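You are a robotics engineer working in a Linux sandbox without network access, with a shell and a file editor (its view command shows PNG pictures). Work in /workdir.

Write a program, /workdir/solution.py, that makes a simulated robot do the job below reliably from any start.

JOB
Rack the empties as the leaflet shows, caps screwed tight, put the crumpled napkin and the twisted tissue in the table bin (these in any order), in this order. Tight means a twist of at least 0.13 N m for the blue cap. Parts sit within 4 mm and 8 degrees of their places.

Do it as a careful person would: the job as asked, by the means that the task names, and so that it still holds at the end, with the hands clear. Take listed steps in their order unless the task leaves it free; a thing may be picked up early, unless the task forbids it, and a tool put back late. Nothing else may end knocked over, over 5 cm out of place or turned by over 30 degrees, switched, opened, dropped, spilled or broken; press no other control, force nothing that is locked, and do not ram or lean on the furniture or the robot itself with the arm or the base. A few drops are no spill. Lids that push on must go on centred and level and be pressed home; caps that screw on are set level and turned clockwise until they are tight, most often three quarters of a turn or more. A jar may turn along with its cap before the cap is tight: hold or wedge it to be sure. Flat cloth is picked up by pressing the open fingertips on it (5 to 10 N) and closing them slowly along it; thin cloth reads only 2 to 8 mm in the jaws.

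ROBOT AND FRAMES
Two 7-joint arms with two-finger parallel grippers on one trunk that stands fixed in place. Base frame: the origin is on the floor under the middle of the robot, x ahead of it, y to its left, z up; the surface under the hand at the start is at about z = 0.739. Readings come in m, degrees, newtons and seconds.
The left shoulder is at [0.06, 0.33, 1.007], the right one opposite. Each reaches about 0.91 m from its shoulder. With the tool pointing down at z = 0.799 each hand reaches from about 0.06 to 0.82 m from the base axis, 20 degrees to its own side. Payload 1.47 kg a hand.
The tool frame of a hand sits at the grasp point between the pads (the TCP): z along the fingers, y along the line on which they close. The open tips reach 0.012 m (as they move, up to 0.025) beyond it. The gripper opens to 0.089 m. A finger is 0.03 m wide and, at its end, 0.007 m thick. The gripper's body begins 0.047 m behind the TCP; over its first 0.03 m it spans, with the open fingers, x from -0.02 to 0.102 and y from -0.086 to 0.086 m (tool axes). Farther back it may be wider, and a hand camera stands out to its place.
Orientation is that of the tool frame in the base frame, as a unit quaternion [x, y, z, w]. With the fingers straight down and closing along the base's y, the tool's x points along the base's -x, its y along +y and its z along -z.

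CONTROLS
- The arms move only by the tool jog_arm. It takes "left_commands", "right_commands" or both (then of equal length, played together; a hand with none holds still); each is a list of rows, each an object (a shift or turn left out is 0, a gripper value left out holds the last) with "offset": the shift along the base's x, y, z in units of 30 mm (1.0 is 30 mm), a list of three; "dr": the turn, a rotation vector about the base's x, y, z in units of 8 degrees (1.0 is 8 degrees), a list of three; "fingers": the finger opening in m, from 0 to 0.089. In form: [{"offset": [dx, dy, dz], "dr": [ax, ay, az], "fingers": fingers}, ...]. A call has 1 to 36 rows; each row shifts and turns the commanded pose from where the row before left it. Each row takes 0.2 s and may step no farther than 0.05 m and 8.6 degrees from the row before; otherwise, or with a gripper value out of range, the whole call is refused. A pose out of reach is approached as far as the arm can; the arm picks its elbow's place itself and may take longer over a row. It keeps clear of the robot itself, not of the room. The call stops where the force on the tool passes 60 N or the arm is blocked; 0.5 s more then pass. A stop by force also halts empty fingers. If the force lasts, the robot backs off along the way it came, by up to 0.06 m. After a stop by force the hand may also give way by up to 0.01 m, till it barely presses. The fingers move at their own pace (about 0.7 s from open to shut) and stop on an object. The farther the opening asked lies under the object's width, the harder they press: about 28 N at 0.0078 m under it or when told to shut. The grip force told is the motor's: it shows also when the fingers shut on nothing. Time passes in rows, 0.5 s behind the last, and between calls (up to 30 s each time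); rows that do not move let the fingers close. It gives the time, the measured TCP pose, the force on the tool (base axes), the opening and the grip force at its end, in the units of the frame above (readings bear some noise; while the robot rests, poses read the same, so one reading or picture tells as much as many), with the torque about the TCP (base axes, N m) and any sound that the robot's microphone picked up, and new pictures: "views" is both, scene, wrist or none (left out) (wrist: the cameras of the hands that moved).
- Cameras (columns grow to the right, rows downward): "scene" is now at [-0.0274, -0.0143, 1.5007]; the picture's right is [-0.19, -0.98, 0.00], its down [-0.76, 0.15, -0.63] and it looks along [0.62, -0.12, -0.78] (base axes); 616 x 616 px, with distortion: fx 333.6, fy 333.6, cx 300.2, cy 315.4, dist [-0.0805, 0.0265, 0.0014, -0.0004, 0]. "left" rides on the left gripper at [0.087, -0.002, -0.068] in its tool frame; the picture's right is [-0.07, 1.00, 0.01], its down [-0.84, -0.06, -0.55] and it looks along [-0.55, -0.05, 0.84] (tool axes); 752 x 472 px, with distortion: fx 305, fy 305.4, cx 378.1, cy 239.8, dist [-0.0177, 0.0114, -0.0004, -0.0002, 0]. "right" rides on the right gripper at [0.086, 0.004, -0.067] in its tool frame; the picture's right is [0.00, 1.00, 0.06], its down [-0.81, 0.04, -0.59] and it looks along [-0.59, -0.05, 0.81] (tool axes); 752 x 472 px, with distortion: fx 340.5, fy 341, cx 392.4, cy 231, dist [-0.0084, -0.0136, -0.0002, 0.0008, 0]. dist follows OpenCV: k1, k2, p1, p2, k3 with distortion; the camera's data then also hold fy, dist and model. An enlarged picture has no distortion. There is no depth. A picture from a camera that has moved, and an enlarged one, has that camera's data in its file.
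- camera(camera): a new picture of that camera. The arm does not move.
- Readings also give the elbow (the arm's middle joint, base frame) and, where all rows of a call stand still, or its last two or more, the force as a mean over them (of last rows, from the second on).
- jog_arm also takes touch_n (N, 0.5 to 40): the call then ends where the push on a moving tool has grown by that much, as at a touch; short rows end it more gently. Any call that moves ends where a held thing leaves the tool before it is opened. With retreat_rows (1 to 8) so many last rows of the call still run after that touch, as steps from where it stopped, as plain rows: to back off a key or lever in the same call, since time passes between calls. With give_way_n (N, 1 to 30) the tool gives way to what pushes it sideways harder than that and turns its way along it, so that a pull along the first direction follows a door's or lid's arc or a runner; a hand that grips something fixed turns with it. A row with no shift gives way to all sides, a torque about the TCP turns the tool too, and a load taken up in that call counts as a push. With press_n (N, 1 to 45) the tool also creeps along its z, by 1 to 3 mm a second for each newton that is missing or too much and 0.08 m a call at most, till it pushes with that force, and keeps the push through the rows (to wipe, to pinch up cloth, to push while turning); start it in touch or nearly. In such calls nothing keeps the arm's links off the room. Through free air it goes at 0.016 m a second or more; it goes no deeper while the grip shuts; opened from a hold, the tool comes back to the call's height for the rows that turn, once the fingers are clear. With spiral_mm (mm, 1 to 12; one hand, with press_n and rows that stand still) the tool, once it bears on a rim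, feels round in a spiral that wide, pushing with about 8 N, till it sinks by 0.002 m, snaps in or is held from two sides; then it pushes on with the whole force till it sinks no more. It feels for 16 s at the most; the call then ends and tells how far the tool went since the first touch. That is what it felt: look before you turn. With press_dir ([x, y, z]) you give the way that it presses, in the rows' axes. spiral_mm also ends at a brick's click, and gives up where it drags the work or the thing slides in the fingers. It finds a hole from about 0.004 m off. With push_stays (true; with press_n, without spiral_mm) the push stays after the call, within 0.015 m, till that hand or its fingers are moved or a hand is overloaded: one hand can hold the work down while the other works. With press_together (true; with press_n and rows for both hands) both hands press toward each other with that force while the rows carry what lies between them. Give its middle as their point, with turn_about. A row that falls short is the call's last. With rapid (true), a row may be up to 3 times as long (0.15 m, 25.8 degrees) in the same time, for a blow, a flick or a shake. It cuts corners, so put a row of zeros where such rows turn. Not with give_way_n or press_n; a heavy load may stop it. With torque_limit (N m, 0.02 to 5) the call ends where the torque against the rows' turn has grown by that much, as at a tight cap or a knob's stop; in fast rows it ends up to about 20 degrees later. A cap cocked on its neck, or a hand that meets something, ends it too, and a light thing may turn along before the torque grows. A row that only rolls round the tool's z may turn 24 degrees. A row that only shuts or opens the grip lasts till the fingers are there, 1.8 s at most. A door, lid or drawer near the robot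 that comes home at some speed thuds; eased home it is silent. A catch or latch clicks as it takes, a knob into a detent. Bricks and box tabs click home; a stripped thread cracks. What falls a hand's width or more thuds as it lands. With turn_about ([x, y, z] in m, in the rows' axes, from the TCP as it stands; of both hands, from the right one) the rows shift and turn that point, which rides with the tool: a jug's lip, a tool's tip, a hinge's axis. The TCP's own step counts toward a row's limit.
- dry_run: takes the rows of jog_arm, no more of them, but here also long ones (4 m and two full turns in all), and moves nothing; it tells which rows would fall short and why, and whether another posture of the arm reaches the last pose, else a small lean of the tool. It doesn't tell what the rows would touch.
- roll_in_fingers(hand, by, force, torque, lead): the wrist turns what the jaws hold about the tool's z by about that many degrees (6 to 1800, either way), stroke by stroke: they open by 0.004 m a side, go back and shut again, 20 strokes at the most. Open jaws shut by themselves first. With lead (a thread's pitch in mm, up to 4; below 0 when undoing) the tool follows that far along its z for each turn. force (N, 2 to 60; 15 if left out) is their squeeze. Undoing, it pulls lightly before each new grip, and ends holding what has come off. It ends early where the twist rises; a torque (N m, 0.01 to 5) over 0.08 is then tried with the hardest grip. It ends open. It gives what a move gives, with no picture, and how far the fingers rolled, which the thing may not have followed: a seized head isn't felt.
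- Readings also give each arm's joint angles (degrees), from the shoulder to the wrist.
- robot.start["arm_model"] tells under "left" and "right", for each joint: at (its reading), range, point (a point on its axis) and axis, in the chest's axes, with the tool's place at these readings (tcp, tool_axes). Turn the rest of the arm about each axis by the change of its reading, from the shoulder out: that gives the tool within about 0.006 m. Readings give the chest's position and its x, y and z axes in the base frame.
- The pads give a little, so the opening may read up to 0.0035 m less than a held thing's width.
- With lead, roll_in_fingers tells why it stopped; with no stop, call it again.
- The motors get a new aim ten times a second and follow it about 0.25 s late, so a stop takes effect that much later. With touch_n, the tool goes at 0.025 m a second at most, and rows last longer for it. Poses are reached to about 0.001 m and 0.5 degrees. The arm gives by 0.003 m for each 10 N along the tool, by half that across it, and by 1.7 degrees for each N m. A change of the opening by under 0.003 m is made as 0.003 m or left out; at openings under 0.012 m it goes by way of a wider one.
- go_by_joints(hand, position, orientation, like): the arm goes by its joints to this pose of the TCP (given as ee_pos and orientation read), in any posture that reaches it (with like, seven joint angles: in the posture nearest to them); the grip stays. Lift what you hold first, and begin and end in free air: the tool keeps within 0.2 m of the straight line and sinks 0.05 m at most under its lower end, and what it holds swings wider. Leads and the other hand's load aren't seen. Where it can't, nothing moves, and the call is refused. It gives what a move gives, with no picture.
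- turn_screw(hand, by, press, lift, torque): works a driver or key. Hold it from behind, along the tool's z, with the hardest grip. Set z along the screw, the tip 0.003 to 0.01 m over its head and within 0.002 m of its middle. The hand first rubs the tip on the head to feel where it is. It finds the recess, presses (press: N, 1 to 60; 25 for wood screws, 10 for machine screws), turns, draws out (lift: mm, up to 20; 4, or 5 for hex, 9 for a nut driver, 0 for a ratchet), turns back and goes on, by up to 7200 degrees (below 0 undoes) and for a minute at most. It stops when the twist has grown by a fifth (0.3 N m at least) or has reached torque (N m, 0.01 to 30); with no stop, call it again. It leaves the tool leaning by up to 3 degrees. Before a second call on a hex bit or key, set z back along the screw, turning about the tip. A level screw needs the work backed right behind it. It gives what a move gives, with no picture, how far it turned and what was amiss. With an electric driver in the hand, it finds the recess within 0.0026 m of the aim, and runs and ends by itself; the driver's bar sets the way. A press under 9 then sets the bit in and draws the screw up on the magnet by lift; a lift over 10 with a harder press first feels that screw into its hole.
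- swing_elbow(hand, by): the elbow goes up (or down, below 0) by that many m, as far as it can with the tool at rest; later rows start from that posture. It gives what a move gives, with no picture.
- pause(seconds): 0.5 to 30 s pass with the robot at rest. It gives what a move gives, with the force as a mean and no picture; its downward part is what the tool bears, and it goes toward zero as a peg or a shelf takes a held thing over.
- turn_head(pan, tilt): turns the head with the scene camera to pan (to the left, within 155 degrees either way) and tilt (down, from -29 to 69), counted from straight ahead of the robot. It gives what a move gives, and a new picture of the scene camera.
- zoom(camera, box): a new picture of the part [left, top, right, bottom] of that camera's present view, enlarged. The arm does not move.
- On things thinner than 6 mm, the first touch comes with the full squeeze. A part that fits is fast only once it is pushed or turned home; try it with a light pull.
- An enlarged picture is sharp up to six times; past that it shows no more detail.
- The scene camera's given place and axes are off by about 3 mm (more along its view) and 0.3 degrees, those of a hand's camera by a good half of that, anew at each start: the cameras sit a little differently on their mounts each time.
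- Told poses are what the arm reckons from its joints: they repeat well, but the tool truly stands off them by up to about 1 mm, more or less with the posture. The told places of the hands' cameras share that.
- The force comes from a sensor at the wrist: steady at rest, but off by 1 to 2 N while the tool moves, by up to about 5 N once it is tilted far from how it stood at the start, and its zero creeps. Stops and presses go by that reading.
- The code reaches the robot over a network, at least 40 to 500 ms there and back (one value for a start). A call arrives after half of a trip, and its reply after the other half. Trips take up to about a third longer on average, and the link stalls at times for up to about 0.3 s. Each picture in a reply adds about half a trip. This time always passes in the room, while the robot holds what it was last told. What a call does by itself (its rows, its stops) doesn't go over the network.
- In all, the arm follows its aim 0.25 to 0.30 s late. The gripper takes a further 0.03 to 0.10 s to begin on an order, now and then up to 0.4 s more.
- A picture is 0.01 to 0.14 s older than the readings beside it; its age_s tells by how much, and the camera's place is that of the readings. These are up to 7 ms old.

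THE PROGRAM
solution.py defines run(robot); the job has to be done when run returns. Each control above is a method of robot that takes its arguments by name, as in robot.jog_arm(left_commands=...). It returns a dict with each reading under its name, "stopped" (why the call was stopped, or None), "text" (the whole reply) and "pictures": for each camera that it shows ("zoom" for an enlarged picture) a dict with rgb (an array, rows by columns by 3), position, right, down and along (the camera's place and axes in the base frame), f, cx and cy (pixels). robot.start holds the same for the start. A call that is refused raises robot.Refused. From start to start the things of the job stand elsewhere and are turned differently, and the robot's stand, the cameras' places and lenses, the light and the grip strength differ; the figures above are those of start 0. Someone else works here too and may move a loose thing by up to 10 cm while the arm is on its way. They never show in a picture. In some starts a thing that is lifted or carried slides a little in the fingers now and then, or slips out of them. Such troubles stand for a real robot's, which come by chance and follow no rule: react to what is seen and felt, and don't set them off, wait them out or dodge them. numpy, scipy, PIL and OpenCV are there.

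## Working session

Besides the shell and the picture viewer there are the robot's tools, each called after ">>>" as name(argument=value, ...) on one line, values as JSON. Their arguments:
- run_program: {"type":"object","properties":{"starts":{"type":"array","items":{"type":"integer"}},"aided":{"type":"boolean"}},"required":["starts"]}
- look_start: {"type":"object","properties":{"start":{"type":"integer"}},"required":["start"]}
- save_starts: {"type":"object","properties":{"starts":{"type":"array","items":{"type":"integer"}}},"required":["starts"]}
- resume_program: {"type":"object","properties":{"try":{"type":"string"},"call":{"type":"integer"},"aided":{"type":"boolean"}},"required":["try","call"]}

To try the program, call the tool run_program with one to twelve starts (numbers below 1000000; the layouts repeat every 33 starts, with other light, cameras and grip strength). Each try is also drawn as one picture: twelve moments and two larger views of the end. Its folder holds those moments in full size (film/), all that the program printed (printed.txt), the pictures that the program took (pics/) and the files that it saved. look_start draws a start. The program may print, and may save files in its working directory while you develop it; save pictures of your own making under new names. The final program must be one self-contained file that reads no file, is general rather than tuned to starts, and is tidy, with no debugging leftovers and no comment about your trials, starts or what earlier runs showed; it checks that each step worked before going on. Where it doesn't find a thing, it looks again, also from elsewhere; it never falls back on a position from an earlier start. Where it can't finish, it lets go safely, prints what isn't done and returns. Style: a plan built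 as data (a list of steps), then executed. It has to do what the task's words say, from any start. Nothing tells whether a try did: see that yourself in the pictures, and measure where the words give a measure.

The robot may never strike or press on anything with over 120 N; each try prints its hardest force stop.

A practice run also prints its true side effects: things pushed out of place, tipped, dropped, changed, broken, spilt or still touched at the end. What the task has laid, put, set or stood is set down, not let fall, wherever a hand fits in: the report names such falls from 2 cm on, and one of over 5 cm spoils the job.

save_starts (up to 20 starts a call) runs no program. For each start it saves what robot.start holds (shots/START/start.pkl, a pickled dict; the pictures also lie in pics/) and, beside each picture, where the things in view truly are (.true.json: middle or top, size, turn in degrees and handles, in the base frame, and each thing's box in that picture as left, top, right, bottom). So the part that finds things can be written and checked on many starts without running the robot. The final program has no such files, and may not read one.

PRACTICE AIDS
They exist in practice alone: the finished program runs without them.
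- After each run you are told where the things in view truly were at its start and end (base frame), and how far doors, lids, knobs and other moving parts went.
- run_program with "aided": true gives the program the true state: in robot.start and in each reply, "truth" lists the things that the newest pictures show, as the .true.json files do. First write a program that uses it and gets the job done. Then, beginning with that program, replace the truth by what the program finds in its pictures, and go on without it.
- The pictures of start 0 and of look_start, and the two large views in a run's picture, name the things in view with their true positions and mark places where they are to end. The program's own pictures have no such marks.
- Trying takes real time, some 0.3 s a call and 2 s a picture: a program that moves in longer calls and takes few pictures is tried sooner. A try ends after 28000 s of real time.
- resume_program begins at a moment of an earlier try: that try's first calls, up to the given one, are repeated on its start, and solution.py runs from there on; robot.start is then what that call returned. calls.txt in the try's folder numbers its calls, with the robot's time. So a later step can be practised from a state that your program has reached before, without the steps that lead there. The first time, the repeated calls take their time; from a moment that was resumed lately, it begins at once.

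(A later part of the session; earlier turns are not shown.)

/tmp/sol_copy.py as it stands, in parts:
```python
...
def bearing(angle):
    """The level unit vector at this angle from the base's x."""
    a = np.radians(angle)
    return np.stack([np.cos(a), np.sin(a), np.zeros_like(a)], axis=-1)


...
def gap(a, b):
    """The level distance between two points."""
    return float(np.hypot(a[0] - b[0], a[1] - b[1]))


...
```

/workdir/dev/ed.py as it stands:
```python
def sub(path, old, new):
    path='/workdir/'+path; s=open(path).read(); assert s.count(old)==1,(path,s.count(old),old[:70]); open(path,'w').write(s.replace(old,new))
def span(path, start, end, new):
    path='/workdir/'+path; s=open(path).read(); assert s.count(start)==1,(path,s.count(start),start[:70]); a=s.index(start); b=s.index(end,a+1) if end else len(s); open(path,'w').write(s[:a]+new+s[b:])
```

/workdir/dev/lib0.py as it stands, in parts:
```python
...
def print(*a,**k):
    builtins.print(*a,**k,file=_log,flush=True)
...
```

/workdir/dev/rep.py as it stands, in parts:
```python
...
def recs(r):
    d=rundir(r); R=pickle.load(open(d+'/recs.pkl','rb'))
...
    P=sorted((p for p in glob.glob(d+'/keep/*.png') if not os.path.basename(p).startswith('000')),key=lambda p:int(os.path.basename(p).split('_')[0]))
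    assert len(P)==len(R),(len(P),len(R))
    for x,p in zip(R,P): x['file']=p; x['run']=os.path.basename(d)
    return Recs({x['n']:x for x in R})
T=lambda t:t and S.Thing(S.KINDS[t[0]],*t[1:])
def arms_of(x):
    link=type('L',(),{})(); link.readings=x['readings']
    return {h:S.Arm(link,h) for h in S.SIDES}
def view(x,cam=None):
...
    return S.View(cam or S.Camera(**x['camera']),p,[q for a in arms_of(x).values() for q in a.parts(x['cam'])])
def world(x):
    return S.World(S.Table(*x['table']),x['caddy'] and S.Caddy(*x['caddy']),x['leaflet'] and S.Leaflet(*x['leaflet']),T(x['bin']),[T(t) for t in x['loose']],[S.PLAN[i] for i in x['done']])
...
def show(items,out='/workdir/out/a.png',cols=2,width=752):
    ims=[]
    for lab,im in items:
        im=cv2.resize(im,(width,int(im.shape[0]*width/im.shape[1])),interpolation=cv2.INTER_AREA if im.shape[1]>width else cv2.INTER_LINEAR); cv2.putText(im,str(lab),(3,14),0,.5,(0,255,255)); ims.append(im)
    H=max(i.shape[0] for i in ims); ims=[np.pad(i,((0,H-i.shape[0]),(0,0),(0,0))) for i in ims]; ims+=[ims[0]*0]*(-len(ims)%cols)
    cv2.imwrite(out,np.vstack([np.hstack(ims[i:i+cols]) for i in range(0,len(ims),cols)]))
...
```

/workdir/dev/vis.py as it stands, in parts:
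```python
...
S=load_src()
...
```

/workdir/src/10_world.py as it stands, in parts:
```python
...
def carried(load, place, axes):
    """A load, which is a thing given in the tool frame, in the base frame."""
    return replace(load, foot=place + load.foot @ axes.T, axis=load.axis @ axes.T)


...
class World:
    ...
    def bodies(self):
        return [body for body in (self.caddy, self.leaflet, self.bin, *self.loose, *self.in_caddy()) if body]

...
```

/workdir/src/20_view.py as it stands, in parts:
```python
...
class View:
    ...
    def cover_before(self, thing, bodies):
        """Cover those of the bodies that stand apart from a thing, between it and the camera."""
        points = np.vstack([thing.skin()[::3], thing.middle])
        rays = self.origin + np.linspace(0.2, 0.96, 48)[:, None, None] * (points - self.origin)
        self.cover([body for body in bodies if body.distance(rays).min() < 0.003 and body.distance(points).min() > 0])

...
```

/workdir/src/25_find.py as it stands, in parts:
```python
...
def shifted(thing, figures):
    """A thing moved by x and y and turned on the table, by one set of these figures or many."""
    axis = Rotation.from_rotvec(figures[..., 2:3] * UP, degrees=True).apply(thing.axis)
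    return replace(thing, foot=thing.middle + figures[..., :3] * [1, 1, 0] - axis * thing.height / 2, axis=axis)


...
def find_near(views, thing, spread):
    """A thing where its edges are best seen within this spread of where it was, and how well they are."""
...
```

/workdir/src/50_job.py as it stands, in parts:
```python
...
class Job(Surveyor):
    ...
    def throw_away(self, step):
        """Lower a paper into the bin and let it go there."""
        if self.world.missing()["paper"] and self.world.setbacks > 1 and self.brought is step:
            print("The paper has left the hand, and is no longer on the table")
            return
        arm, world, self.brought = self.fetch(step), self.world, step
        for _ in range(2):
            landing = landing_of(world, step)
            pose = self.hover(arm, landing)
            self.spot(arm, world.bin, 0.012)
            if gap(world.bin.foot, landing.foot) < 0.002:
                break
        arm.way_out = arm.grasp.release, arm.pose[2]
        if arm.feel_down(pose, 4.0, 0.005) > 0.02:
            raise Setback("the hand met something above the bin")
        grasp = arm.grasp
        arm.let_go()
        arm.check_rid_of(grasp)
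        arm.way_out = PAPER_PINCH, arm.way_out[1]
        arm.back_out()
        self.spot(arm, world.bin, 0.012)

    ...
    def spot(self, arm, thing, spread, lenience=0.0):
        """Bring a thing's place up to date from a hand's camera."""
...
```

```bash
cd /workdir; cat src/20_view.py; cat dev/rep.py
```

```text
# ---------------------------------------------------------------------------------------------
# Pictures
# ---------------------------------------------------------------------------------------------

@dataclass
class Camera:
    """What has been learnt about a camera: how it sits on its mount, and how it renders colours."""
    doubt: np.ndarray       # how far the told place may be off, in metres and radians
    mount: np.ndarray = field(default_factory=lambda: np.zeros(6))
    wood: np.ndarray = None
    white: np.ndarray = field(default_factory=lambda: np.zeros(2))


class View:
    """A picture together with its camera's place and lens."""

    def __init__(self, camera, picture, robot_parts=()):
        self.camera = camera
        self.log = np.log(cv2.GaussianBlur(picture["rgb"].astype(np.float32), (0, 0), 0.7) + 6.0)
        speckle = np.abs(cv2.Laplacian(self.log, -1)).mean(-1)
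        self.grain = cv2.medianBlur(cv2.convertScaleAbs(speckle, alpha=500), 21) / np.float32(500)
        self.told = (np.array(picture["position"], float),
                     np.array([picture[k] for k in ("right", "down", "along")], float))
        self.focal = np.array([picture["f"], picture.get("fy", picture["f"])], float)
        self.centre = np.array([picture["cx"], picture["cy"]], float)
        self.dist = np.array(picture.get("dist", np.zeros(5)), float)
        self.size = np.array(self.log.shape[1::-1])
        self.robot_parts = robot_parts
        self.colours = None
        self.cover([])

    @property
    def origin(self):
        return self.told[0] + self.camera.mount[:3] @ self.told[1]

    @property
    def axes(self):
        return cv2.Rodrigues(self.camera.mount[3:])[0] @ self.told[1]

    @property
    def tint(self):
        """How red and how blue each pixel is against its green, whatever its brightness."""
        return self.log[..., ::2] - self.log[..., 1:2]

    def project(self, points):
        """Pixels of points; what lies behind or far beside the camera lands outside the picture."""
        p = (points - self.origin) @ self.axes.T
        xy = p[..., :2] / np.maximum(p[..., 2:], 1e-3)
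        xy /= np.maximum(np.abs(xy).max(-1, keepdims=True) / 20, 1)
        if self.dist.any():
            k1, k2, p1, p2, k3 = self.dist
            x, y = np.moveaxis(np.clip(xy, -1.6, 1.6), -1, 0)
            r2 = np.minimum(x * x + y * y, 2.4)
            xy = xy * (1 + r2 * (k1 + r2 * (k2 + r2 * k3)))[..., None] + np.stack(
                [2 * p1 * x * y + p2 * (r2 + 2 * x * x), p1 * (r2 + 2 * y * y) + 2 * p2 * x * y], axis=-1)
        return xy * self.focal + self.centre

    def sharpness(self, point):
        """Pixels per metre at a point."""
        return self.focal[0] / max((point - self.origin) @ self.axes[2], 0.03)

    def cover(self, bodies):
        """From now on, leave out the pixels that show the robot or one of these bodies."""
        self.hidden = np.zeros(self.log.shape[:2], np.uint8)
        for points in [*self.robot_parts, *(body.skin() for body in bodies)]:
            points = points[(points - self.origin) @ self.axes[2] > 0.005]
            if len(points) > 2:
                cv2.fillConvexPoly(self.hidden, cv2.convexHull(np.round(self.project(points)).astype(np.int32)), 1)
        self.hidden = cv2.dilate(self.hidden, np.ones((5, 5), np.uint8))
        self.hidden[[0, 1, -2, -1]] = self.hidden[:, [0, 1, -2, -1]] = 1

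    def cover_before(self, thing, bodies):
        """Cover those of the bodies that stand apart from a thing, between it and the camera."""
        points = np.vstack([thing.skin()[::3], thing.middle])
        rays = self.origin + np.linspace(0.2, 0.96, 48)[:, None, None] * (points - self.origin)
        self.cover([body for body in bodies if body.distance(rays).min() < 0.003 and body.distance(points).min() > 0])

    def cells(self, pixels):
        """The rows and columns of pixels, and which of them are not covered."""
        u, v = np.moveaxis(np.clip(pixels + 0.5, 0, self.size - 1).astype(int), -1, 0)
        return (v, u), self.hidden[v, u] == 0

    def box_round(self, points):
        """The box for zoom() that shows these points, in the picture's own proportions."""
        pixels = np.clip(self.project(points), 0, self.size)
        low, high = pixels.min(0), pixels.max(0)
        half = self.size / 2 * np.clip(np.max((high - low) / self.size), 1 / 6, 1.0)
        middle = np.clip((low + high) / 2, half, self.size - half)
        return [int(round(v)) for v in (*(middle - half), *(middle + half))]

    def colour(self, name):
        """How much each pixel has of a named colour, from 0 to 1."""
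        if self.colours is None:
            off = self.tint - self.camera.wood
            wood = (np.abs(off).max(-1) < 0.1) & (self.hidden == 0)
            light = self.log[..., 1] - (np.median(self.log[..., 1][wood]) if wood.sum() > 500 else 4.0)
            burnt_out = self.log[..., 0] > max(self.log[..., 0].max() - 0.06, np.log(180))
            blue = ramp((self.tint - self.camera.white) @ [-1, 1], 0.05, 0.35) * ~burnt_out
            grey = ramp(-off[..., 0], 0.15, 0.35)
            pale = ramp(light, 0.35, 0.8) * ramp(-off[..., 0], 0.1, 0.25) * (1 - blue)
            glare = (light > 0.9) & (cv2.morphologyEx(light, cv2.MORPH_GRADIENT, np.ones((5, 5))) < 0.03)
            self.colours = {
                "blue": blue,
                "yellow": ramp(-off[..., 1], 0.35, 0.75),
                "amber": ramp(-off[..., 1], 0.05, 0.22) * ramp(light, 0.0, 0.2),
                "pale": pale,
                "crumpled": pale * (1 - 0.42 * ndimage.maximum_filter(glare, 13)),
                "dark": ramp(-light, -0.5, 0.2) * grey,
                "other": ramp(-off[..., 0], 0.05, 0.16) * ramp(light, -0.15, 0.1),
            }
        return self.colours[name]

    def trace(self, body, reach):
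        """A body's edges in this picture: pixels, normals, which can be seen, and how strong an edge of the
        right contrast there is at each whole pixel up to this reach to both sides."""
        points, directions, contrasts, facing = body.outline(self.origin)
        pixels = self.project(points)
        normals = unit(self.project(points + 1e-3 * directions) - pixels)[..., ::-1] * [1, -1]
        cells, shown = self.cells(pixels)
        probes = np.concatenate(np.broadcast_arrays(pixels, normals, contrasts), -1, dtype=np.float32).reshape(-1, 3, 2)
        strength = np.vstack([self.edges(*batch.swapaxes(0, 1), reach)
                              for batch in np.array_split(probes, len(probes) // 20000 + 1)]).reshape(*shown.shape, -1)
        noise = 1.5 * self.grain[cells][..., None]
        return pixels, normals, facing & shown, np.sqrt(np.maximum(strength ** 2 - noise ** 2, 0))

    def edges(self, pixels, normals, contrasts, reach):
        """The strength of steps and ridges along a short line through each pixel."""
        line = pixels[:, None] + np.arange(-reach - 2, reach + 3, dtype=np.float32)[:, None] * normals[:, None]
        values = cv2.remap(self.log, line, None, cv2.INTER_LINEAR, borderMode=cv2.BORDER_REPLICATE)
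        step = values[:, 3:-1] - values[:, 1:-3]
        ridge = values[:, 2:-2] - (values[:, 4:] + values[:, :-4]) / 2
        light = np.exp(values[..., 1] - values[..., 1].max(-1, keepdims=True))
        signed = contrasts[:, :1] * (light[:, 3:-1] - light[:, 1:-3]) + contrasts[:, 1:] * (step[..., 2] - step[..., 0])
        return np.where(contrasts.any(-1, keepdims=True), np.maximum(signed, 0),
                        np.sqrt(np.mean(step ** 2 + ridge ** 2, axis=-1)))


def ramp(value, low, high):
    return np.clip((value - low) / (high - low), 0, 1)


def colour_share(views, colour, points):
    """The mean of a colour over the last axis of points, held down where little of them is seen."""
    total, seen = 0.0, 0.3 * points.shape[-2]
    for view in views:
        cells, shown = view.cells(view.project(points))
        total, seen = total + (view.colour(colour)[cells] * shown).sum(-1), seen + shown.sum(-1)
    return total / seen


def edge_share(views, body, slack):
    """How much of a body's outline lies on edges, within a slack; and how much of it is seen at all."""
    total, seen = 0.0, 0.0
    for view in views:
        middle = body.outline(view.origin)[0].reshape(-1, 3).mean(0)
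        *_, shown, strength = view.trace(body, int(slack * view.sharpness(middle) + 0.5))
        total, seen = total + (ramp(strength.max(-1), 0.04, 0.16) * shown).mean(-1), seen + shown.mean(-1)
    return total / (seen + 0.1), seen


def plainest(views, poses, slack):
    """The index of that one of a body's many poses for which its edges speak most."""
    share, seen = edge_share(views, poses, slack)
    return np.argmax((share - 0.3) * seen)


def snap(build, start, doubt, views, reaches):
    """Adjust figures, each within about its doubt, till the body built from them lies on the pictures' edges."""
    start, doubt = np.asarray(start, float), np.asarray(doubt, float)
    scaled = np.zeros(len(start))
    for reach in reaches:
        body, matches = build(start + scaled * doubt), []
        for view in views:
            span = int(reach * view.sharpness(body.skin().mean(0))) + 2
            pixels, normals, shown, strength = view.trace(body, span)
            if shown.sum() < 5:
                continue
            peak = 1 + np.argmax((strength * np.exp(-(np.arange(-span, span + 1) / span) ** 2))[:, 1:-1], axis=1)
            before, at, after = (strength[np.arange(len(peak)), peak + k] for k in (-1, 0, 1))
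            offset = peak - span + np.clip((after - before) / (2 * np.maximum(2 * at - before - after, 1e-6)), -1, 1)
            weight = shown * ramp(at, 0.03, 0.16) / (0.25 * span)
            matches.append((view, dot(pixels, normals) + offset, normals, weight))

        def misfit(figures):
            trial = build(start + figures * doubt)
            errors = [weight * (dot(view.project(trial.outline(view.origin)[0]), normals) - target)
                      for view, target, normals, weight in matches]
            errors = np.concatenate([np.zeros(0), *errors])
            return np.concatenate([0.5 * np.sign(errors) * np.sqrt(np.log1p(errors ** 2)), figures])

        scaled = least_squares(misfit, scaled, diff_step=None, xtol=1e-3, ftol=1e-4, max_nfev=12).x
    return build(start + scaled * doubt)


from vis import *
import pickle,glob,os
from dataclasses import replace
from hooks import NAMES,mm,ps
def rundir(r): return sorted(glob.glob(f'/workdir/runs/{r}*'),key=len)[0]
class Recs(dict):
    def __missing__(s,n): return s[max(k for k in s if k<=n)]
import functools
@functools.lru_cache(None)
def recs(r):
    d=rundir(r); R=pickle.load(open(d+'/recs.pkl','rb'))
    if not os.path.exists(d+'/keep'): os.system(f'mkdir {d}/keep; ln {d}/pics/*.png {d}/keep/ 2>/dev/null')
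    P=sorted((p for p in glob.glob(d+'/keep/*.png') if not os.path.basename(p).startswith('000')),key=lambda p:int(os.path.basename(p).split('_')[0]))
    assert len(P)==len(R),(len(P),len(R))
    for x,p in zip(R,P): x['file']=p; x['run']=os.path.basename(d)
    return Recs({x['n']:x for x in R})
T=lambda t:t and S.Thing(S.KINDS[t[0]],*t[1:])
def arms_of(x):
    link=type('L',(),{})(); link.readings=x['readings']
    return {h:S.Arm(link,h) for h in S.SIDES}
def view(x,cam=None):
    p=dict(x['pic']); p['rgb']=np.clip(cv2.imread(x['file'])[:,:,::-1]*np.array(eval(os.environ.get('GAIN','1'))),0,255).astype(np.uint8)
    return S.View(cam or S.Camera(**x['camera']),p,[q for a in arms_of(x).values() for q in a.parts(x['cam'])])
def world(x):
    return S.World(S.Table(*x['table']),x['caddy'] and S.Caddy(*x['caddy']),x['leaflet'] and S.Leaflet(*x['leaflet']),T(x['bin']),[T(t) for t in x['loose']],[S.PLAN[i] for i in x['done']])
def true_thing(x,name,near,s=None):
    c=[t for t in x['truth'] or [] if t['name'] in NAMES[name] and 'centre' in t]
    t=min(c,key=lambda t:np.linalg.norm(np.array(t['centre'])-near),default=None)
    if not t or np.linalg.norm(np.array(t['centre'])-near)>.04: return None
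    th=S.Thing(S.KINDS[name],np.zeros(3),S.UP,np.full(2,s or x['caddy'][2])); th.foot=np.array(t['centre'])-th.middle; th.t=t
    return th
def show(items,out='/workdir/out/a.png',cols=2,width=752):
    ims=[]
    for lab,im in items:
        im=cv2.resize(im,(width,int(im.shape[0]*width/im.shape[1])),interpolation=cv2.INTER_AREA if im.shape[1]>width else cv2.INTER_LINEAR); cv2.putText(im,str(lab),(3,14),0,.5,(0,255,255)); ims.append(im)
    H=max(i.shape[0] for i in ims); ims=[np.pad(i,((0,H-i.shape[0]),(0,0),(0,0))) for i in ims]; ims+=[ims[0]*0]*(-len(ims)%cols)
    cv2.imwrite(out,np.vstack([np.hstack(ims[i:i+cols]) for i in range(0,len(ims),cols)]))
def crop(v,bodies,size=480,gam=.7,pad=25,dots=True):
    px=np.clip(np.vstack([v.project(b.skin()) for b in bodies]),0,v.size); c=(px.min(0)+px.max(0))/2; h=(px.max(0)-px.min(0)).max()/2+pad; k=size/2/h
    im=(255*(np.clip(np.exp(v.log)-6,0,255)/255)**gam).astype(np.uint8)[:,:,::-1].copy()
    im=cv2.warpAffine(im,np.array([[k,0,size/2-k*c[0]],[0,k,size/2-k*c[1]]]),(size,size),flags=cv2.INTER_CUBIC)
    for b,col in zip(bodies,((0,255,0),(255,0,255),(0,255,255))):
        if not dots: break
        if getattr(b,'kind',None) and not b.kind.rings: cv2.polylines(im,[cv2.convexHull(((v.project(b.skin())-c)*k+size/2).astype(np.int32))],True,col,1); continue
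        p,n,sh,_=v.trace(b,0)
        for q in p[sh]: cv2.circle(im,tuple(np.round((q-c)*k+size/2).astype(int).tolist()),1,col,-1)
    return im
if __name__=='__main__':
    R=recs(sys.argv[1]); items=[]
    for n in sys.argv[2:]:
        x=R[int(n)]; v=view(x); w=world(x); a=arms_of(x)
        items.append((n,draw(v,w.bodies()+[S.carried(T(l),*a[h].frame) for h,l in x['loads'].items() if l])))
    show(items,cols=2 if len(items)<5 else 3,width=752 if len(items)<5 else 600)
def survey_views(r,n):
    R=recs(r); ks=[k for k in R if k<=n][-8:]; xs=[R[k] for k in ks]; later=[x for k,x in R.items() if k>n]
    vs=[view(x) for x in xs]; return [v for v,x in zip(vs,xs) if x['zoom']]+[v for v,x in zip(vs,xs) if not x['zoom']][1:], world(xs[-1]), xs
```

```bash
cd /workdir; sed -n 275,345p src/50_job.py; grep -n "def refind" -A32 src/*.py | cut -d- -f3- | head -60; grep -n "def parts" -A22 src/40_arms.py; grep -n '"bin"\|"paper"' src/10_world.py -A3
```

```text
    def fetch(self, step):
        """Get a step's thing into a hand that can bring it to its landing, by way of the table if need be."""
        for _ in range(5):
            if not self.world.bin or all(thing.kind.name != step.thing for thing in self.world.loose):
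                raise Setback("not all things are to be seen")
            landing = landing_of(self.world, step)
            transfer = next_transfer(self.world, step.thing, landing)
            if transfer is None:
                break
            arm = self.take(transfer)
            if transfer.landing is landing:
                return arm
            self.set_aside(arm, transfer.landing)
        raise Setback("no hand can bring it to its place")

    def spot(self, arm, thing, spread, lenience=0.0):
        """Bring a thing's place up to date from a hand's camera."""
        view = self.look(arm.side)
        view.cover_before(thing, self.world.bodies())
        found = find_close(view, thing, spread, max(lenience, 0.04 * min(self.world.setbacks, 3)))
        if found is None:
            self.world.loose = [other for other in self.world.loose if other is not thing]
            raise Setback(f"the {thing.kind.name} is not where it was")
        thing.foot, thing.axis = found.foot, found.axis

    def take(self, transfer):
        """Come down on a thing as it is seen from just above, grip it and lift it; returns the arm."""
        arm, thing, grasp, pick = self.arms[transfer.side], transfer.thing, transfer.grasp, transfer.pick
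        space, paper = Space(self.world, arm.side, thing), thing.kind.name == "paper"
        for _ in range(3):
            self.go(arm, raised(pick, grasp.rise), grasp.opening)
            self.spot(arm, thing, 0.024)
            if paper:
                break
            grasp = grasp_of(thing, grasp.tilt)
            poses = space.windings(grasp.poses)
            pick = poses[np.argmin(np.abs(poses[:, 3] - pick[3]))]
            if space.column_clearance(pick[None], grasp.opening, grasp.rise, thing)[0] < TIGHT:
                raise Setback(f"there is no room for the hand at the {thing.kind.name}")
            if arm.is_at(raised(pick, grasp.rise), 0.012):
                break
        arm.reach(raised(pick, grasp.rise), 0.0012)
        arm.way_out = grasp.opening, arm.pose[2]
        if arm.feel_down(pick, 4.0, 0.005) > 0.004:
            raise Setback(f"the hand met something above the {thing.kind.name}")
        if paper:
            arm.grip(PAPER_PINCH)
        else:
            self.close_on(arm, thing, grasp)
        if not arm.holds():
            raise Setback(f"the fingers missed the {thing.kind.name}")
        arm.grasp = grasp
        self.world.loose.remove(thing)
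        arm.back_out()
        self.check_load(arm)
        return arm

    def close_on(self, arm, thing, grasp):
        """Take hold of a round thing, after a last look if it stands, and note where it then is between the pads."""
        before = thing.middle
        if not thing.toppled:
            self.spot(arm, thing, 0.008, lenience=0.12)
        if gap(before, thing.middle) > 0.006:
            raise Setback(f"the {thing.kind.name} has moved")
        arm.pinch(grasp)
        grasp.load.foot += (as_load(thing, *arm.frame).middle - grasp.load.middle) * [1, 0, 1]

    def check_load(self, arm):
        """Make sure that a hand still holds its load, and see how it sits there; returns the picture."""
        if not arm.holds():
64:    def parts(self, camera):
65-        """Points that outline each part of the arm that this camera may have in view."""
66-        place, axes = self.frame
67-        hand = [place + corners_of(part) @ axes.T for part in hand_parts(self.opening)]
68-        if camera == self.side:
69-            return hand[:4]
70-        shoulder = SHOULDER[self.side]
71-        joints = [shoulder - 0.27 * UP, shoulder, self.read("elbow"), place - 0.27 * axes[:, 2]]
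72-        return hand + [Limb(a, b, 0.085).skin() for a, b in zip(joints, joints[1:])]
73-
74-    def jog(self, rows, **options):
75-        """Play rows; returns why they were stopped, if they were."""
76-        for first in range(0, len(rows), 36):
77-            reply = self.link.call("jog_arm", **{f"{self.side}_commands": rows[first:first + 36]}, **options)
78-            if reply["stopped"]:
79-                return reply["stopped"]
80-        return None
81-
82-    def move(self, goal, step=0.03, **options):
83-        """Go straight to a pose."""
84-        here, axes, rows = self.pose, self.frame[1], []
85-        for pose in between(here, goal, step, 7.0):
86-            following = tool_axes(*pose[3:])
65:    Kind("bin", likely=0.35,
66-         profile=((0, .0592), (.124, .0685), (.130, .070)),
67-         rings=((.128, .0712, BACK, BLUER), (.128, .0708, WHOLE, ANY), (.129, .0672, WHOLE, ANY),
68-                (0, .0592, FRONT, ANY)),
--
71:    Kind("paper", profile=((0, .6), (.2, 1), (.8, 1), (1, .6))),
72-)}
73-NECK = replace(KINDS["bottle"], rings=KINDS["bottle"].rings[:7], sides=((.162, .170, ANY),))
74-CAP_SEATED = 0.0125     # how far a tight cap reaches down over the neck
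--
104:        return self.slant > 5 and self.kind.name != "paper"
105-
106-    @property
107-    def patches(self):
--
112:        if self.kind.name == "paper":
113-            return replace(self, foot=spot + PAPER_MIDDLE * UP - bearing(yaw) * self.height / 2, axis=bearing(yaw))
114-        return replace(self, foot=spot, axis=UP)
115-
--
142:        if self.kind.name == "bin":
143-            beside = np.maximum(beside, np.minimum(-beside - 0.007, 1.0) * (along > 0.01))
144-        return outside(beside, np.maximum(-along, along - self.height))
145-
```

```bash
cd /workdir; grep -n "def find_close" -A36 src/25_find.py | cut -d- -f2-; cat dev/t_close.py | head -50; sed -n 65,70p src/10_world.py; grep -n "def held" -A4 src/40_arms.py; cat runs/079_start121/pics/508_left.json; ls -d runs/*/keep | wc -l; ls runs/*/recs.pkl | wc -l
```

```text
185:def find_close(view, thing, spread, lenience=0.0):
    """A thing as one picture from close by shows it, within this spread of where it should be; or None."""
    if thing.kind.name == "paper":
        spine = thing.at(np.linspace(0.3, 0.7, 9)[:, None] * thing.height)
        return thing if colour_share([view], "other", spine) + 3 * lenience > 0.5 else None
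    found, share = find_near([view], thing, spread)
    return found if share + lenience > (0.35 if thing.toppled else 0.48) else None


def is_mouth_up(view, cap):
    """Whether a cap shows a bright rim round a darker inside."""
    spokes = cap.radius(0) * bearing(ALL_ROUND)
    rim, inside = (view.log[..., 1][view.cells(view.project(cap.at(cap.height) + np.multiply.outer(parts, spokes)))[0]]
                   for parts in ((0.85, 0.93), (0.6, 0.7)))
    return np.percentile(rim.max(0) - inside.mean(0), 30) > 0.10


def follow_caddy(views, caddy, reaches):
    """The caddy moved along the table till it meets the pictures' edges, and how well the part that is seen does."""
    caddy = snap(lambda f: Caddy(caddy.place + [f[0], f[1], 0], caddy.yaw + f[2], caddy.scale),
                 np.zeros(3), [0.01, 0.01, 3.0], views, reaches)
    share, seen = edge_share(views, caddy, 0.0015)
    return caddy, share + 0.05 / (seen + 0.1)


def find_load(view, load, place, axes):
    """A load as it has swung, and perhaps slid, between the pads."""
    ways = np.array([np.cross([0, 1, 0], UP @ axes), [0, 1, 0], -UP @ axes])     # out, across and down
    pads = np.array([0, 0, 0.012])

    def build(figures):
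        turn = Rotation.from_rotvec(figures[..., 3:] @ ways[:2], degrees=True)
        foot = pads + turn.apply(load.foot - pads) + figures[..., :3] @ ways
        return carried(replace(load, foot=foot, axis=turn.apply(load.axis)), place, axes)

    slides = np.array([(out / 1000, 0, down / 1000, 0, swing)
                       for out, down, swing in product(range(-8, 9, 2), range(-36, 40, 3), range(-15, 16, 3))])
from rep import *
from collections import defaultdict
runs=[a for a in sys.argv[1:] if a[0]=='0']; kinds=[a for a in sys.argv[1:] if a[0]!='0']
items=[]; rng=np.random.default_rng(0); out=defaultdict(list); V=os.environ.get('V')
for r in runs:
    R=recs(r)
    for n,x in R.items():
        if os.environ.get('SHOW') and f'{r}:{n}' not in os.environ['SHOW'].split(): continue
        if not x['truth'] or x['zoom'] or x['cam']=='scene' : continue
        if not x['done']: continue
        v=None; w=world(x); A=arms_of(x); a=A[x['cam']]; L=T(x['loads'][x['cam']]); cases=[]
        if not x['done']: continue
        if L and L.kind.name=='cap':
            for o in w.in_caddy():
                d=S.gap(o.foot,S.carried(L,*a.frame).foot)
                if o.kind.name=='bottle' and d<.05 and (a.pose[4]<12 or 'tags' not in x): cases.append(('neck',replace(o,kind=S.NECK)))
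        for tg in x.get('tags',[]):
            if tg[0]=='spot' and tg[1]!='paper':
                b=min(w.loose+[w.bin],key=lambda t:np.linalg.norm(t.middle-tg[2])); cases.append(('spot',b) if not b.toppled else ('lying',b.laid_down(np.array([*b.middle[:2],w.level]),S.angle_of(b.axis))))
            if tg[0]=='sits': cases.append(('sits',w.racked(S.PLAN[tg[1]])))
            if tg[0]=='load':
                b=S.carried(L,*a.frame); cases.append(('load' if abs(L.foot[0]*L.axis[0]+L.foot[2]*L.axis[2])>.8*L.height or L.kind.name!='bottle' else 'loadL',b))
        for what,b in cases:
            k=b.kind.name
            if kinds and k not in kinds: continue
            t=true_thing(x,k,b.middle)
            if not t or (what=='spot' and w.caddy.distance(b.foot+.02*S.UP)<0): continue
            v=v or view(x); neg=0; others=[o for o in w.bodies() if not(isinstance(o,S.Thing) and S.gap(o.middle,b.middle)<.02)]+([S.carried(L,*a.frame)] if L and what[:4]!='load' and L.kind.rings else [])
            if what in('sits','neck'): others=[o for o in others if o is not w.caddy]
            if what[:4]=='load':
                v.cover([]); f=S.carried(S.find_load(v,L,*a.frame),*a.frame); q=S.edge_share([v],f,.0005)[0]
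            else:
                v.cover_before(b,others); sp=.006 if what in('sits','neck') else .024
                f,q=S.find_near([v],S.shifted(b,np.array([*rng.uniform(-sp/2,sp/2,2),0])),sp)
                for d in S.bearing(np.arange(0,360,90)+w.caddy.yaw)*(.088 if what=='sits' else .05) if what!='neck' else ():
                    g=S.shifted(b,d)
                    if any(isinstance(o,S.Thing) and S.gap(o.middle,g.middle)<.04 for o in others): continue
                    v.cover_before(g,others); neg=max(neg,S.find_near([v],g,sp)[1])
            d=f.middle-t.t['centre']; yaw=a.pose[3]; e=np.array([d@S.bearing(yaw),d@S.bearing(yaw-90),d[2]])*1000
            tl=np.degrees(np.arccos(np.clip(f.axis[2],-1,1)))-t.t['tilt']
            if f'{r}:{n}' in os.environ.get('SHOW','').split(): items.append((f'{r}:{n} {what} {q:.2f}',crop(v,[f],480)))
            out[k,what].append((*e,tl,q,neg,f'{r}:{n}'.replace('_start','_')))
if items: show(items,cols=4,width=480)
for key in sorted(out):
    E=np.array([o[:6] for o in out[key]]); tags=[o[6] for o in out[key]]; dev=np.linalg.norm((E-E.mean(0))[:,:3],axis=1)
    print(f'{key[0]:6} {key[1]:5} n={len(E):3} mean',np.round(E.mean(0)[:4],1),'sd',np.round(E.std(0)[:4],1),f'worst {dev.max():.1f} {tags[dev.argmax()]} q {E[:,4].min():.2f} {tags[E[:,4].argmin()]} med {np.median(E[:,4]):.2f} neg {E[:,5].max():.2f}')
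    if V:
        for o in out[key]: print('    ',o[6],np.round(o[:4],1),np.round(o[4:6],2))
    Kind("bin", likely=0.35,
         profile=((0, .0592), (.124, .0685), (.130, .070)),
         rings=((.128, .0712, BACK, BLUER), (.128, .0708, WHOLE, ANY), (.129, .0672, WHOLE, ANY),
                (0, .0592, FRONT, ANY)),
         sides=((.010, .055, ANY), (.070, .115, BLUER)),
         patches=((.130, .050, "dark"), (.065, .040, "dark"))),
51:    def held(self):
52-        """The load as it is placed in the room."""
53-        return carried(self.load, *self.frame)
54-
55-    @property
{"position": [0.8701, 0.0539, 1.081], "right": [-0.2807, -0.9598, 0.0072], "down": [-0.9474, 0.2758, -0.1625], "along": [0.1539, -0.0523, -0.9866], "f": 335.6, "cx": 398.6, "cy": 245.9, "fy": 335.5, "dist": [-0.018, -0.0052, 0.001, 0.0004, 0], "model": "radial", "age_s": 0.026}74
89
```

```bash
cd /workdir/dev; cat > t_binspot.py <<'E'
from rep import *
rng=np.random.default_rng(0); out=[]; items=[]
for d in sorted(glob.glob('/workdir/runs/07[01347]*')+glob.glob('/workdir/runs/06[37]*')):
    r=os.path.basename(d); R=recs(r)
    for n,x in R.items():
        if not any(t[0]=='spot' and t[1]=='bin' for t in x.get('tags',[])): continue
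        L=T(x['loads'][x['cam']])
        if not L: continue
        w=world(x); a=arms_of(x)[x['cam']]; v=view(x); held=S.carried(L,*a.frame); b=w.bin; row=[]
        t=[t for t in x['truth'] or [] if t['name']=='table bin' and 'centre' in t]
        ref=np.array(t[0]['centre']) if t else b.middle
        others=[o for o in w.bodies() if o is not b]; sh=np.array([*rng.uniform(-.005,.005,2),0])
        for extra in ([],[held]):
            g=S.shifted(b,sh); v.cover_before(g,others+extra); f,q=S.find_near([v],g,.012); neg=0
            if extra and len(items)<12 and n%5==0:
                im=cv2.imread(x['file']); im[v.hidden>0]=im[v.hidden>0]//2+np.array([0,60,0],np.uint8); items.append((f'{r}:{n} {row[1]:.2f} {q:.2f}',im))
            for dd in S.bearing(np.arange(0,360,90.))*.06:
                g=S.shifted(b,dd); v.cover_before(g,others+extra); neg=max(neg,S.find_near([v],g,.012)[1])
            row+=[S.gap(f.middle,ref)*1000,q,neg]
        out.append((f'{r}:{n}',row))
E=np.array([o[1] for o in out]); print(len(E)); print(np.percentile(E,[0,5,50,95,100],axis=0).round(2))
for i in np.argsort(E[:,1])[:8]: print(out[i][0],E[i].round(2))
show(items,cols=4,width=480)
E
time python3 t_binspot.py
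```

```text
81
[[ 0.13  0.52  0.11  0.24  0.    0.07]
 [ 0.39  0.55  0.16  0.48  0.    0.11]
 [ 1.47  0.65  0.22  1.59  0.61  0.21]
 [ 3.31  0.72  0.27 14.21  0.72  0.29]
 [ 3.61  0.73  0.31 19.74  0.75  0.3 ]]
063_start66:521 [1.29 0.52 0.22 1.2  0.52 0.23]
073_start110:474 [1.69 0.54 0.21 1.67 0.54 0.15]
063_start66:501 [1.47 0.54 0.18 1.16 0.55 0.2 ]
073_start109:420 [0.78 0.55 0.21 0.85 0.54 0.21]
074_start111:652 [3.54 0.55 0.23 3.54 0.58 0.23]
067_start75:407 [0.58 0.56 0.26 0.63 0.56 0.22]
070_start80:415 [ 1.02  0.57  0.19 19.56  0.    0.08]
077_start22:648 [ 2.25  0.57  0.16 14.21  0.    0.11]
real	0m50.433s
user	0m50.110s
sys	0m0.528s
```

```bash
cd /workdir/dev; python3 - <<'E'
from ed import sub
sub('src/50_job.py',"""            self.spot(arm, world.bin, 0.012)
            if gap""","""            self.spot(arm, world.bin, 0.012, lenience=0.08)     # the paper hides part of the rim
            if gap""")
E
cd ..; awk 'length>120' src/*.py; dev/build final; cp solution.py dev/final_candidate_3.py; diff dev/final_candidate_2.py solution.py
```

```text
2230 solution.py
1929c1929
<             self.spot(arm, world.bin, 0.012)
---
>             self.spot(arm, world.bin, 0.012, lenience=0.08)     # the paper hides part of the rim
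```

>>> run_program(starts=[990,991,992,993,994,996,997])

```text
start 990: the program ran to its end; ended at 793 s after 493 calls; force stops 0; side effects: clr can broken; picture: runs/080_start990/film.png
truly, at the start (base frame, m): drained bottle middle [0.659, -0.593, 0.826], turned -93.0 degrees; drained bottle middle [0.528, -0.457, 0.765], turned 178.0 degrees; drained can middle [0.439, -0.288, 0.807], turned -79.0 degrees; used tumbler middle [0.643, 0.282, 0.784], turned 72.0 degrees; used tumbler middle [0.659, -0.391, 0.784], turned 79.0 degrees; paper cup middle [0.818, 0.302, 0.776], turned 97.0 degrees; blue cap middle [0.513, -0.587, 0.747], turned 82.0 degrees; blue cap middle [0.474, -0.07, 0.747], turned -14.0 degrees; crumpled napkin middle [0.488, 0.242, 0.753]; twisted tissue middle [0.511, 0.12, 0.751]; table bin middle [0.687, 0.074, 0.803], turned 106.0 degrees; clearing caddy middle [0.649, -0.161, 0.759], turned -89.0 degrees
truly, at the end (base frame, m): drained bottle middle [0.693, -0.068, 0.832], turned -94.0 degrees; drained bottle middle [0.695, -0.159, 0.832], turned -132.0 degrees; drained can middle [0.695, -0.25, 0.813], turned -49.0 degrees; used tumbler middle [0.611, -0.162, 0.79], turned 22.0 degrees; used tumbler middle [0.609, -0.071, 0.79], turned 128.0 degrees; paper cup middle [0.613, -0.251, 0.782], turned 50.0 degrees; blue cap middle [0.693, -0.068, 0.914], turned 70.0 degrees; blue cap middle [0.695, -0.159, 0.914], turned 1.0 degrees; crumpled napkin middle [0.675, 0.058, 0.759]; table bin top [0.687, 0.074, 0.745], turned 106.0 degrees; twisted tissue middle [0.683, 0.106, 0.756]
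Done: get bearings
Done: free the hemmed in
Done: rack bottle (back left)
Done: rack bottle (back middle)
Done: screw on cap (back left)
Done: screw on cap (back middle)
Done: rack can (back right)
Done: rack glass (front left)
Done: rack glass (front middle)
Done: rack cup (front right)
Done: throw away paper
Done: throw away paper
Done: look it over

start 991: the program ran to its end; ended at 845 s after 458 calls; force stops 0; side effects: none; picture: runs/080_start991/film.png
truly, at the start (base frame, m): drained bottle middle [0.591, -0.487, 0.813], turned -122.0 degrees; drained bottle middle [0.442, -0.469, 0.755], turned 143.0 degrees; drained can middle [0.819, 0.201, 0.795], turned -18.0 degrees; used tumbler middle [0.594, -0.376, 0.773], turned 46.0 degrees; used tumbler middle [0.465, -0.612, 0.773], turned -8.0 degrees; paper cup middle [0.421, 0.142, 0.765], turned 53.0 degrees; blue cap middle [0.449, -0.325, 0.737], turned 175.0 degrees; blue cap middle [0.52, 0.083, 0.737], turned 163.0 degrees; crumpled napkin middle [0.506, 0.261, 0.744]; twisted tissue middle [0.51, 0.137, 0.742]; table bin middle [0.64, 0.123, 0.795], turned -85.0 degrees; clearing caddy middle [0.606, -0.155, 0.749], turned -121.0 degrees
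truly, at the end (base frame, m): drained bottle middle [0.69, -0.103, 0.819], turned -129.0 degrees; drained bottle middle [0.643, -0.176, 0.819], turned 154.0 degrees; drained can middle [0.6, -0.253, 0.801], turned -29.0 degrees; used tumbler middle [0.575, -0.136, 0.779], turned 157.0 degrees; used tumbler middle [0.619, -0.061, 0.779], turned 33.0 degrees; paper cup middle [0.53, -0.211, 0.771], turned 3.0 degrees; blue cap middle [0.69, -0.103, 0.898], turned 4.0 degrees; blue cap middle [0.643, -0.176, 0.898], turned 27.0 degrees; crumpled napkin middle [0.613, 0.097, 0.751]; table bin top [0.64, 0.123, 0.736], turned -85.0 degrees; twisted tissue middle [0.651, 0.138, 0.749]
Done: get bearings
Done: free the hemmed in
Done: rack bottle (back left)
Done: rack bottle (back middle)
Done: screw on cap (back left)
Done: screw on cap (back middle)
Done: rack can (back right)
Done: rack glass (front left)
Done: rack glass (front middle)
Done: rack cup (front right)
Done: throw away paper
Done: throw away paper
Done: look it over

start 992: the program ran to its end; ended at 817 s after 472 calls; force stops 0; side effects: none; picture: runs/080_start992/film.png
truly, at the start (base frame, m): drained bottle middle [0.52, -0.308, 0.829], turned -56.0 degrees; drained bottle middle [0.473, -0.455, 0.769], turned 157.0 degrees; drained can middle [0.812, -0.236, 0.81], turned 22.0 degrees; used tumbler middle [0.672, 0.379, 0.787], turned -138.0 degrees; used tumbler middle [0.342, 0.046, 0.787], turned 121.0 degrees; paper cup middle [0.729, -0.249, 0.779], turned -51.0 degrees; blue cap middle [0.424, -0.015, 0.751], turned -180.0 degrees; blue cap middle [0.391, -0.26, 0.751], turned -133.0 degrees; crumpled napkin middle [0.376, 0.287, 0.757]; twisted tissue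 middle [0.414, 0.168, 0.755]; table bin middle [0.576, 0.194, 0.809], turned 17.0 degrees; clearing caddy middle [0.599, -0.078, 0.763], turned -111.0 degrees
truly, at the end (base frame, m): drained bottle middle [0.674, -0.01, 0.835], turned -78.0 degrees; drained bottle middle [0.642, -0.093, 0.835], turned 168.0 degrees; drained can middle [0.609, -0.177, 0.816], turned 31.0 degrees; used tumbler middle [0.565, -0.065, 0.793], turned 163.0 degrees; used tumbler middle [0.597, 0.019, 0.793], turned 91.0 degrees; paper cup middle [0.531, -0.148, 0.785], turned -31.0 degrees; blue cap middle [0.642, -0.093, 0.916], turned 32.0 degrees; blue cap middle [0.674, -0.01, 0.916], turned 16.0 degrees; crumpled napkin middle [0.592, 0.207, 0.768]; table bin top [0.576, 0.194, 0.749], turned 17.0 degrees; twisted tissue middle [0.577, 0.181, 0.764]
Done: get bearings
Done: free the hemmed in
Done: rack bottle (back left)
Done: rack bottle (back middle)
Done: screw on cap (back left)
Done: screw on cap (back middle)
Done: rack can (back right)
Done: rack glass (front left)
Done: rack glass (front middle)
Done: rack cup (front right)
Done: throw away paper
Done: throw away paper
Done: look it over

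start 993: the program ran to its end; ended at 1090 s after 650 calls; force stops 0; side effects: none; picture: runs/080_start993/film.png
truly, at the start (base frame, m): drained bottle middle [0.664, -0.272, 0.837], turned 120.0 degrees; drained bottle middle [0.495, -0.333, 0.773], turned -175.0 degrees; drained can middle [0.532, 0.318, 0.817], turned -170.0 degrees; used tumbler middle [0.834, -0.292, 0.793], turned 37.0 degrees; used tumbler middle [0.661, -0.191, 0.793], turned -74.0 degrees; paper cup middle [0.394, 0.214, 0.784], turned 38.0 degrees; blue cap middle [0.457, -0.017, 0.754], turned 96.0 degrees; blue cap middle [0.394, 0.14, 0.754], turned 7.0 degrees; crumpled napkin middle [0.411, 0.367, 0.759]; twisted tissue middle [0.454, 0.25, 0.757]; table bin middle [0.684, 0.301, 0.814], turned -161.0 degrees; clearing caddy middle [0.631, 0.058, 0.767], turned -37.0 degrees
truly, at the end (base frame, m): drained bottle middle [0.584, 0.154, 0.844], turned 118.0 degrees; drained bottle middle [0.661, 0.097, 0.844], turned 11.0 degrees; drained can middle [0.735, 0.04, 0.823], turned -150.0 degrees; used tumbler middle [0.607, 0.025, 0.799], turned 136.0 degrees; used tumbler middle [0.53, 0.083, 0.799], turned -73.0 degrees; paper cup middle [0.684, -0.031, 0.791], turned -25.0 degrees; blue cap middle [0.584, 0.154, 0.93], turned 14.0 degrees; blue cap middle [0.661, 0.097, 0.93], turned -46.0 degrees; crumpled napkin middle [0.654, 0.279, 0.768]; table bin top [0.684, 0.301, 0.752], turned -161.0 degrees; twisted tissue middle [0.687, 0.297, 0.768]
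Done: get bearings
Done: free the hemmed in
Done: rack bottle (back left)
Done: rack bottle (back middle)
Done: screw on cap (back left)
Done: screw on cap (back middle)
rack can (back right): stopped in row 5 (right hand): the arm was blocked; the commanded pose is now the measured one
rack can (back right): not all things are to be seen
rack can (back right): not all things are to be seen
rack can (back right): not all things are to be seen
Done: rack can (back right)
Done: rack glass (front left)
Done: rack glass (front middle)
Done: rack cup (front right)
Done: throw away paper
Done: throw away paper
Done: look it over

start 994: the program ran to its end; ended at 726 s after 447 calls; force stops 0; side effects: none; picture: runs/080_start994/film.png
truly, at the start (base frame, m): drained bottle middle [0.741, -0.442, 0.826], turned 158.0 degrees; drained bottle middle [0.492, -0.538, 0.766], turned 173.0 degrees; drained can middle [0.672, -0.43, 0.807], turned -141.0 degrees; used tumbler middle [0.792, 0.239, 0.784], turned -95.0 degrees; used tumbler middle [0.553, 0.131, 0.784], turned -7.0 degrees; paper cup middle [0.708, -0.613, 0.776], turned 70.0 degrees; blue cap middle [0.534, -0.169, 0.748], turned 9.0 degrees; blue cap middle [0.575, -0.071, 0.748], turned -138.0 degrees; crumpled napkin middle [0.624, 0.214, 0.753]; twisted tissue middle [0.626, 0.089, 0.751]; clearing caddy middle [0.678, -0.221, 0.76], turned -118.0 degrees
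truly, at the end (base frame, m): drained bottle middle [0.759, -0.16, 0.832], turned 161.0 degrees; drained bottle middle [0.719, -0.244, 0.832], turned 149.0 degrees; drained can middle [0.676, -0.323, 0.813], turned -122.0 degrees; used tumbler middle [0.645, -0.205, 0.79], turned -76.0 degrees; used tumbler middle [0.687, -0.123, 0.79], turned -27.0 degrees; paper cup middle [0.603, -0.283, 0.782], turned 110.0 degrees; blue cap middle [0.719, -0.244, 0.914], turned -29.0 degrees; blue cap middle [0.759, -0.16, 0.914], turned 94.0 degrees; crumpled napkin middle [0.71, 0.052, 0.763]; twisted tissue middle [0.778, 0.07, 0.756]
Done: get bearings
Done: free the hemmed in
Done: rack bottle (back left)
Done: rack bottle (back middle)
Done: screw on cap (back left)
Done: screw on cap (back middle)
Done: rack can (back right)
Done: rack glass (front left)
Done: rack glass (front middle)
Done: rack cup (front right)
Done: throw away paper
Done: throw away paper
Done: look it over

start 996: the program ran to its end; ended at 856 s after 541 calls; force stops 0; side effects: none; picture: runs/080_start996/film.png
truly, at the start (base frame, m): drained bottle middle [0.827, -0.21, 0.817], turned -83.0 degrees; drained bottle middle [0.589, -0.251, 0.76], turned 176.0 degrees; drained can middle [0.747, -0.129, 0.799], turned 95.0 degrees; used tumbler middle [0.662, 0.471, 0.777], turned 73.0 degrees; used tumbler middle [0.528, -0.055, 0.777], turned -115.0 degrees; paper cup middle [0.705, -0.228, 0.77], turned -87.0 degrees; blue cap middle [0.504, 0.056, 0.743], turned -142.0 degrees; blue cap middle [0.463, 0.207, 0.743], turned 17.0 degrees; crumpled napkin middle [0.465, 0.46, 0.749]; twisted tissue middle [0.511, 0.344, 0.747]; table bin middle [0.679,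 0.351, 0.796], turned 175.0 degrees
truly, at the end (base frame, m): drained bottle middle [0.747, 0.181, 0.823], turned -78.0 degrees; drained bottle middle [0.72, 0.1, 0.823], turned -178.0 degrees; drained can middle [0.69, 0.018, 0.805], turned 105.0 degrees; used tumbler middle [0.645, 0.125, 0.783], turned 10.0 degrees; used tumbler middle [0.675, 0.206, 0.783], turned -57.0 degrees; paper cup middle [0.616, 0.046, 0.776], turned -68.0 degrees; blue cap middle [0.747, 0.181, 0.901], turned 158.0 degrees; blue cap middle [0.72, 0.1, 0.901], turned -106.0 degrees; crumpled napkin middle [0.669, 0.36, 0.755]; table bin top [0.679, 0.351, 0.741], turned 175.0 degrees; twisted tissue middle [0.681, 0.325, 0.752]
Done: get bearings
Done: free the hemmed in
Done: rack bottle (back left)
Done: rack bottle (back middle)
Done: screw on cap (back left)
Done: screw on cap (back middle)
Done: rack can (back right)
Done: rack glass (front left)
rack glass (front middle): stopped in row 3 (left hand): the held thing left the tool; the commanded pose is now the measured one
Done: rack glass (front middle)
Done: rack cup (front right)
Done: throw away paper
Done: throw away paper
Done: look it over

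start 997: the program ran to its end; ended at 923 s after 447 calls; force stops 0; side effects: none; picture: runs/080_start997/film.png
truly, at the start (base frame, m): drained bottle middle [0.532, -0.427, 0.828], turned 57.0 degrees; drained bottle middle [0.414, -0.373, 0.771], turned 164.0 degrees; drained can middle [0.422, -0.185, 0.81], turned -49.0 degrees; used tumbler middle [0.484, 0.215, 0.788], turned 67.0 degrees; used tumbler middle [0.557, -0.548, 0.788], turned -165.0 degrees; paper cup middle [0.385, 0.025, 0.781], turned 34.0 degrees; blue cap middle [0.502, 0.069, 0.754], turned 64.0 degrees; blue cap middle [0.348, -0.313, 0.754], turned -101.0 degrees; crumpled napkin middle [0.526, 0.278, 0.76]; twisted tissue middle [0.526, 0.154, 0.758]; table bin middle [0.694, 0.09, 0.815], turned 28.0 degrees; clearing caddy middle [0.606, -0.19, 0.766], turned -57.0 degrees
truly, at the end (base frame, m): drained bottle middle [0.597, -0.095, 0.833], turned 53.0 degrees; drained bottle middle [0.643, -0.167, 0.833], turned 4.0 degrees; drained can middle [0.687, -0.238, 0.816], turned -79.0 degrees; used tumbler middle [0.53, -0.137, 0.794], turned -23.0 degrees; used tumbler middle [0.577, -0.209, 0.794], turned -157.0 degrees; paper cup middle [0.622, -0.281, 0.787], turned -33.0 degrees; blue cap middle [0.597, -0.095, 0.911], turned 26.0 degrees; blue cap middle [0.643, -0.167, 0.911], turned 41.0 degrees; crumpled napkin middle [0.687, 0.108, 0.775]; twisted tissue middle [0.692, 0.081, 0.767]
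Done: get bearings
Done: free the hemmed in
Done: rack bottle (back left)
Done: rack bottle (back middle)
Done: screw on cap (back left)
Done: screw on cap (back middle)
Done: rack can (back right)
Done: rack glass (front left)
Done: rack glass (front middle)
Done: rack cup (front right)
Done: throw away paper
Done: throw away paper
Done: look it over
```

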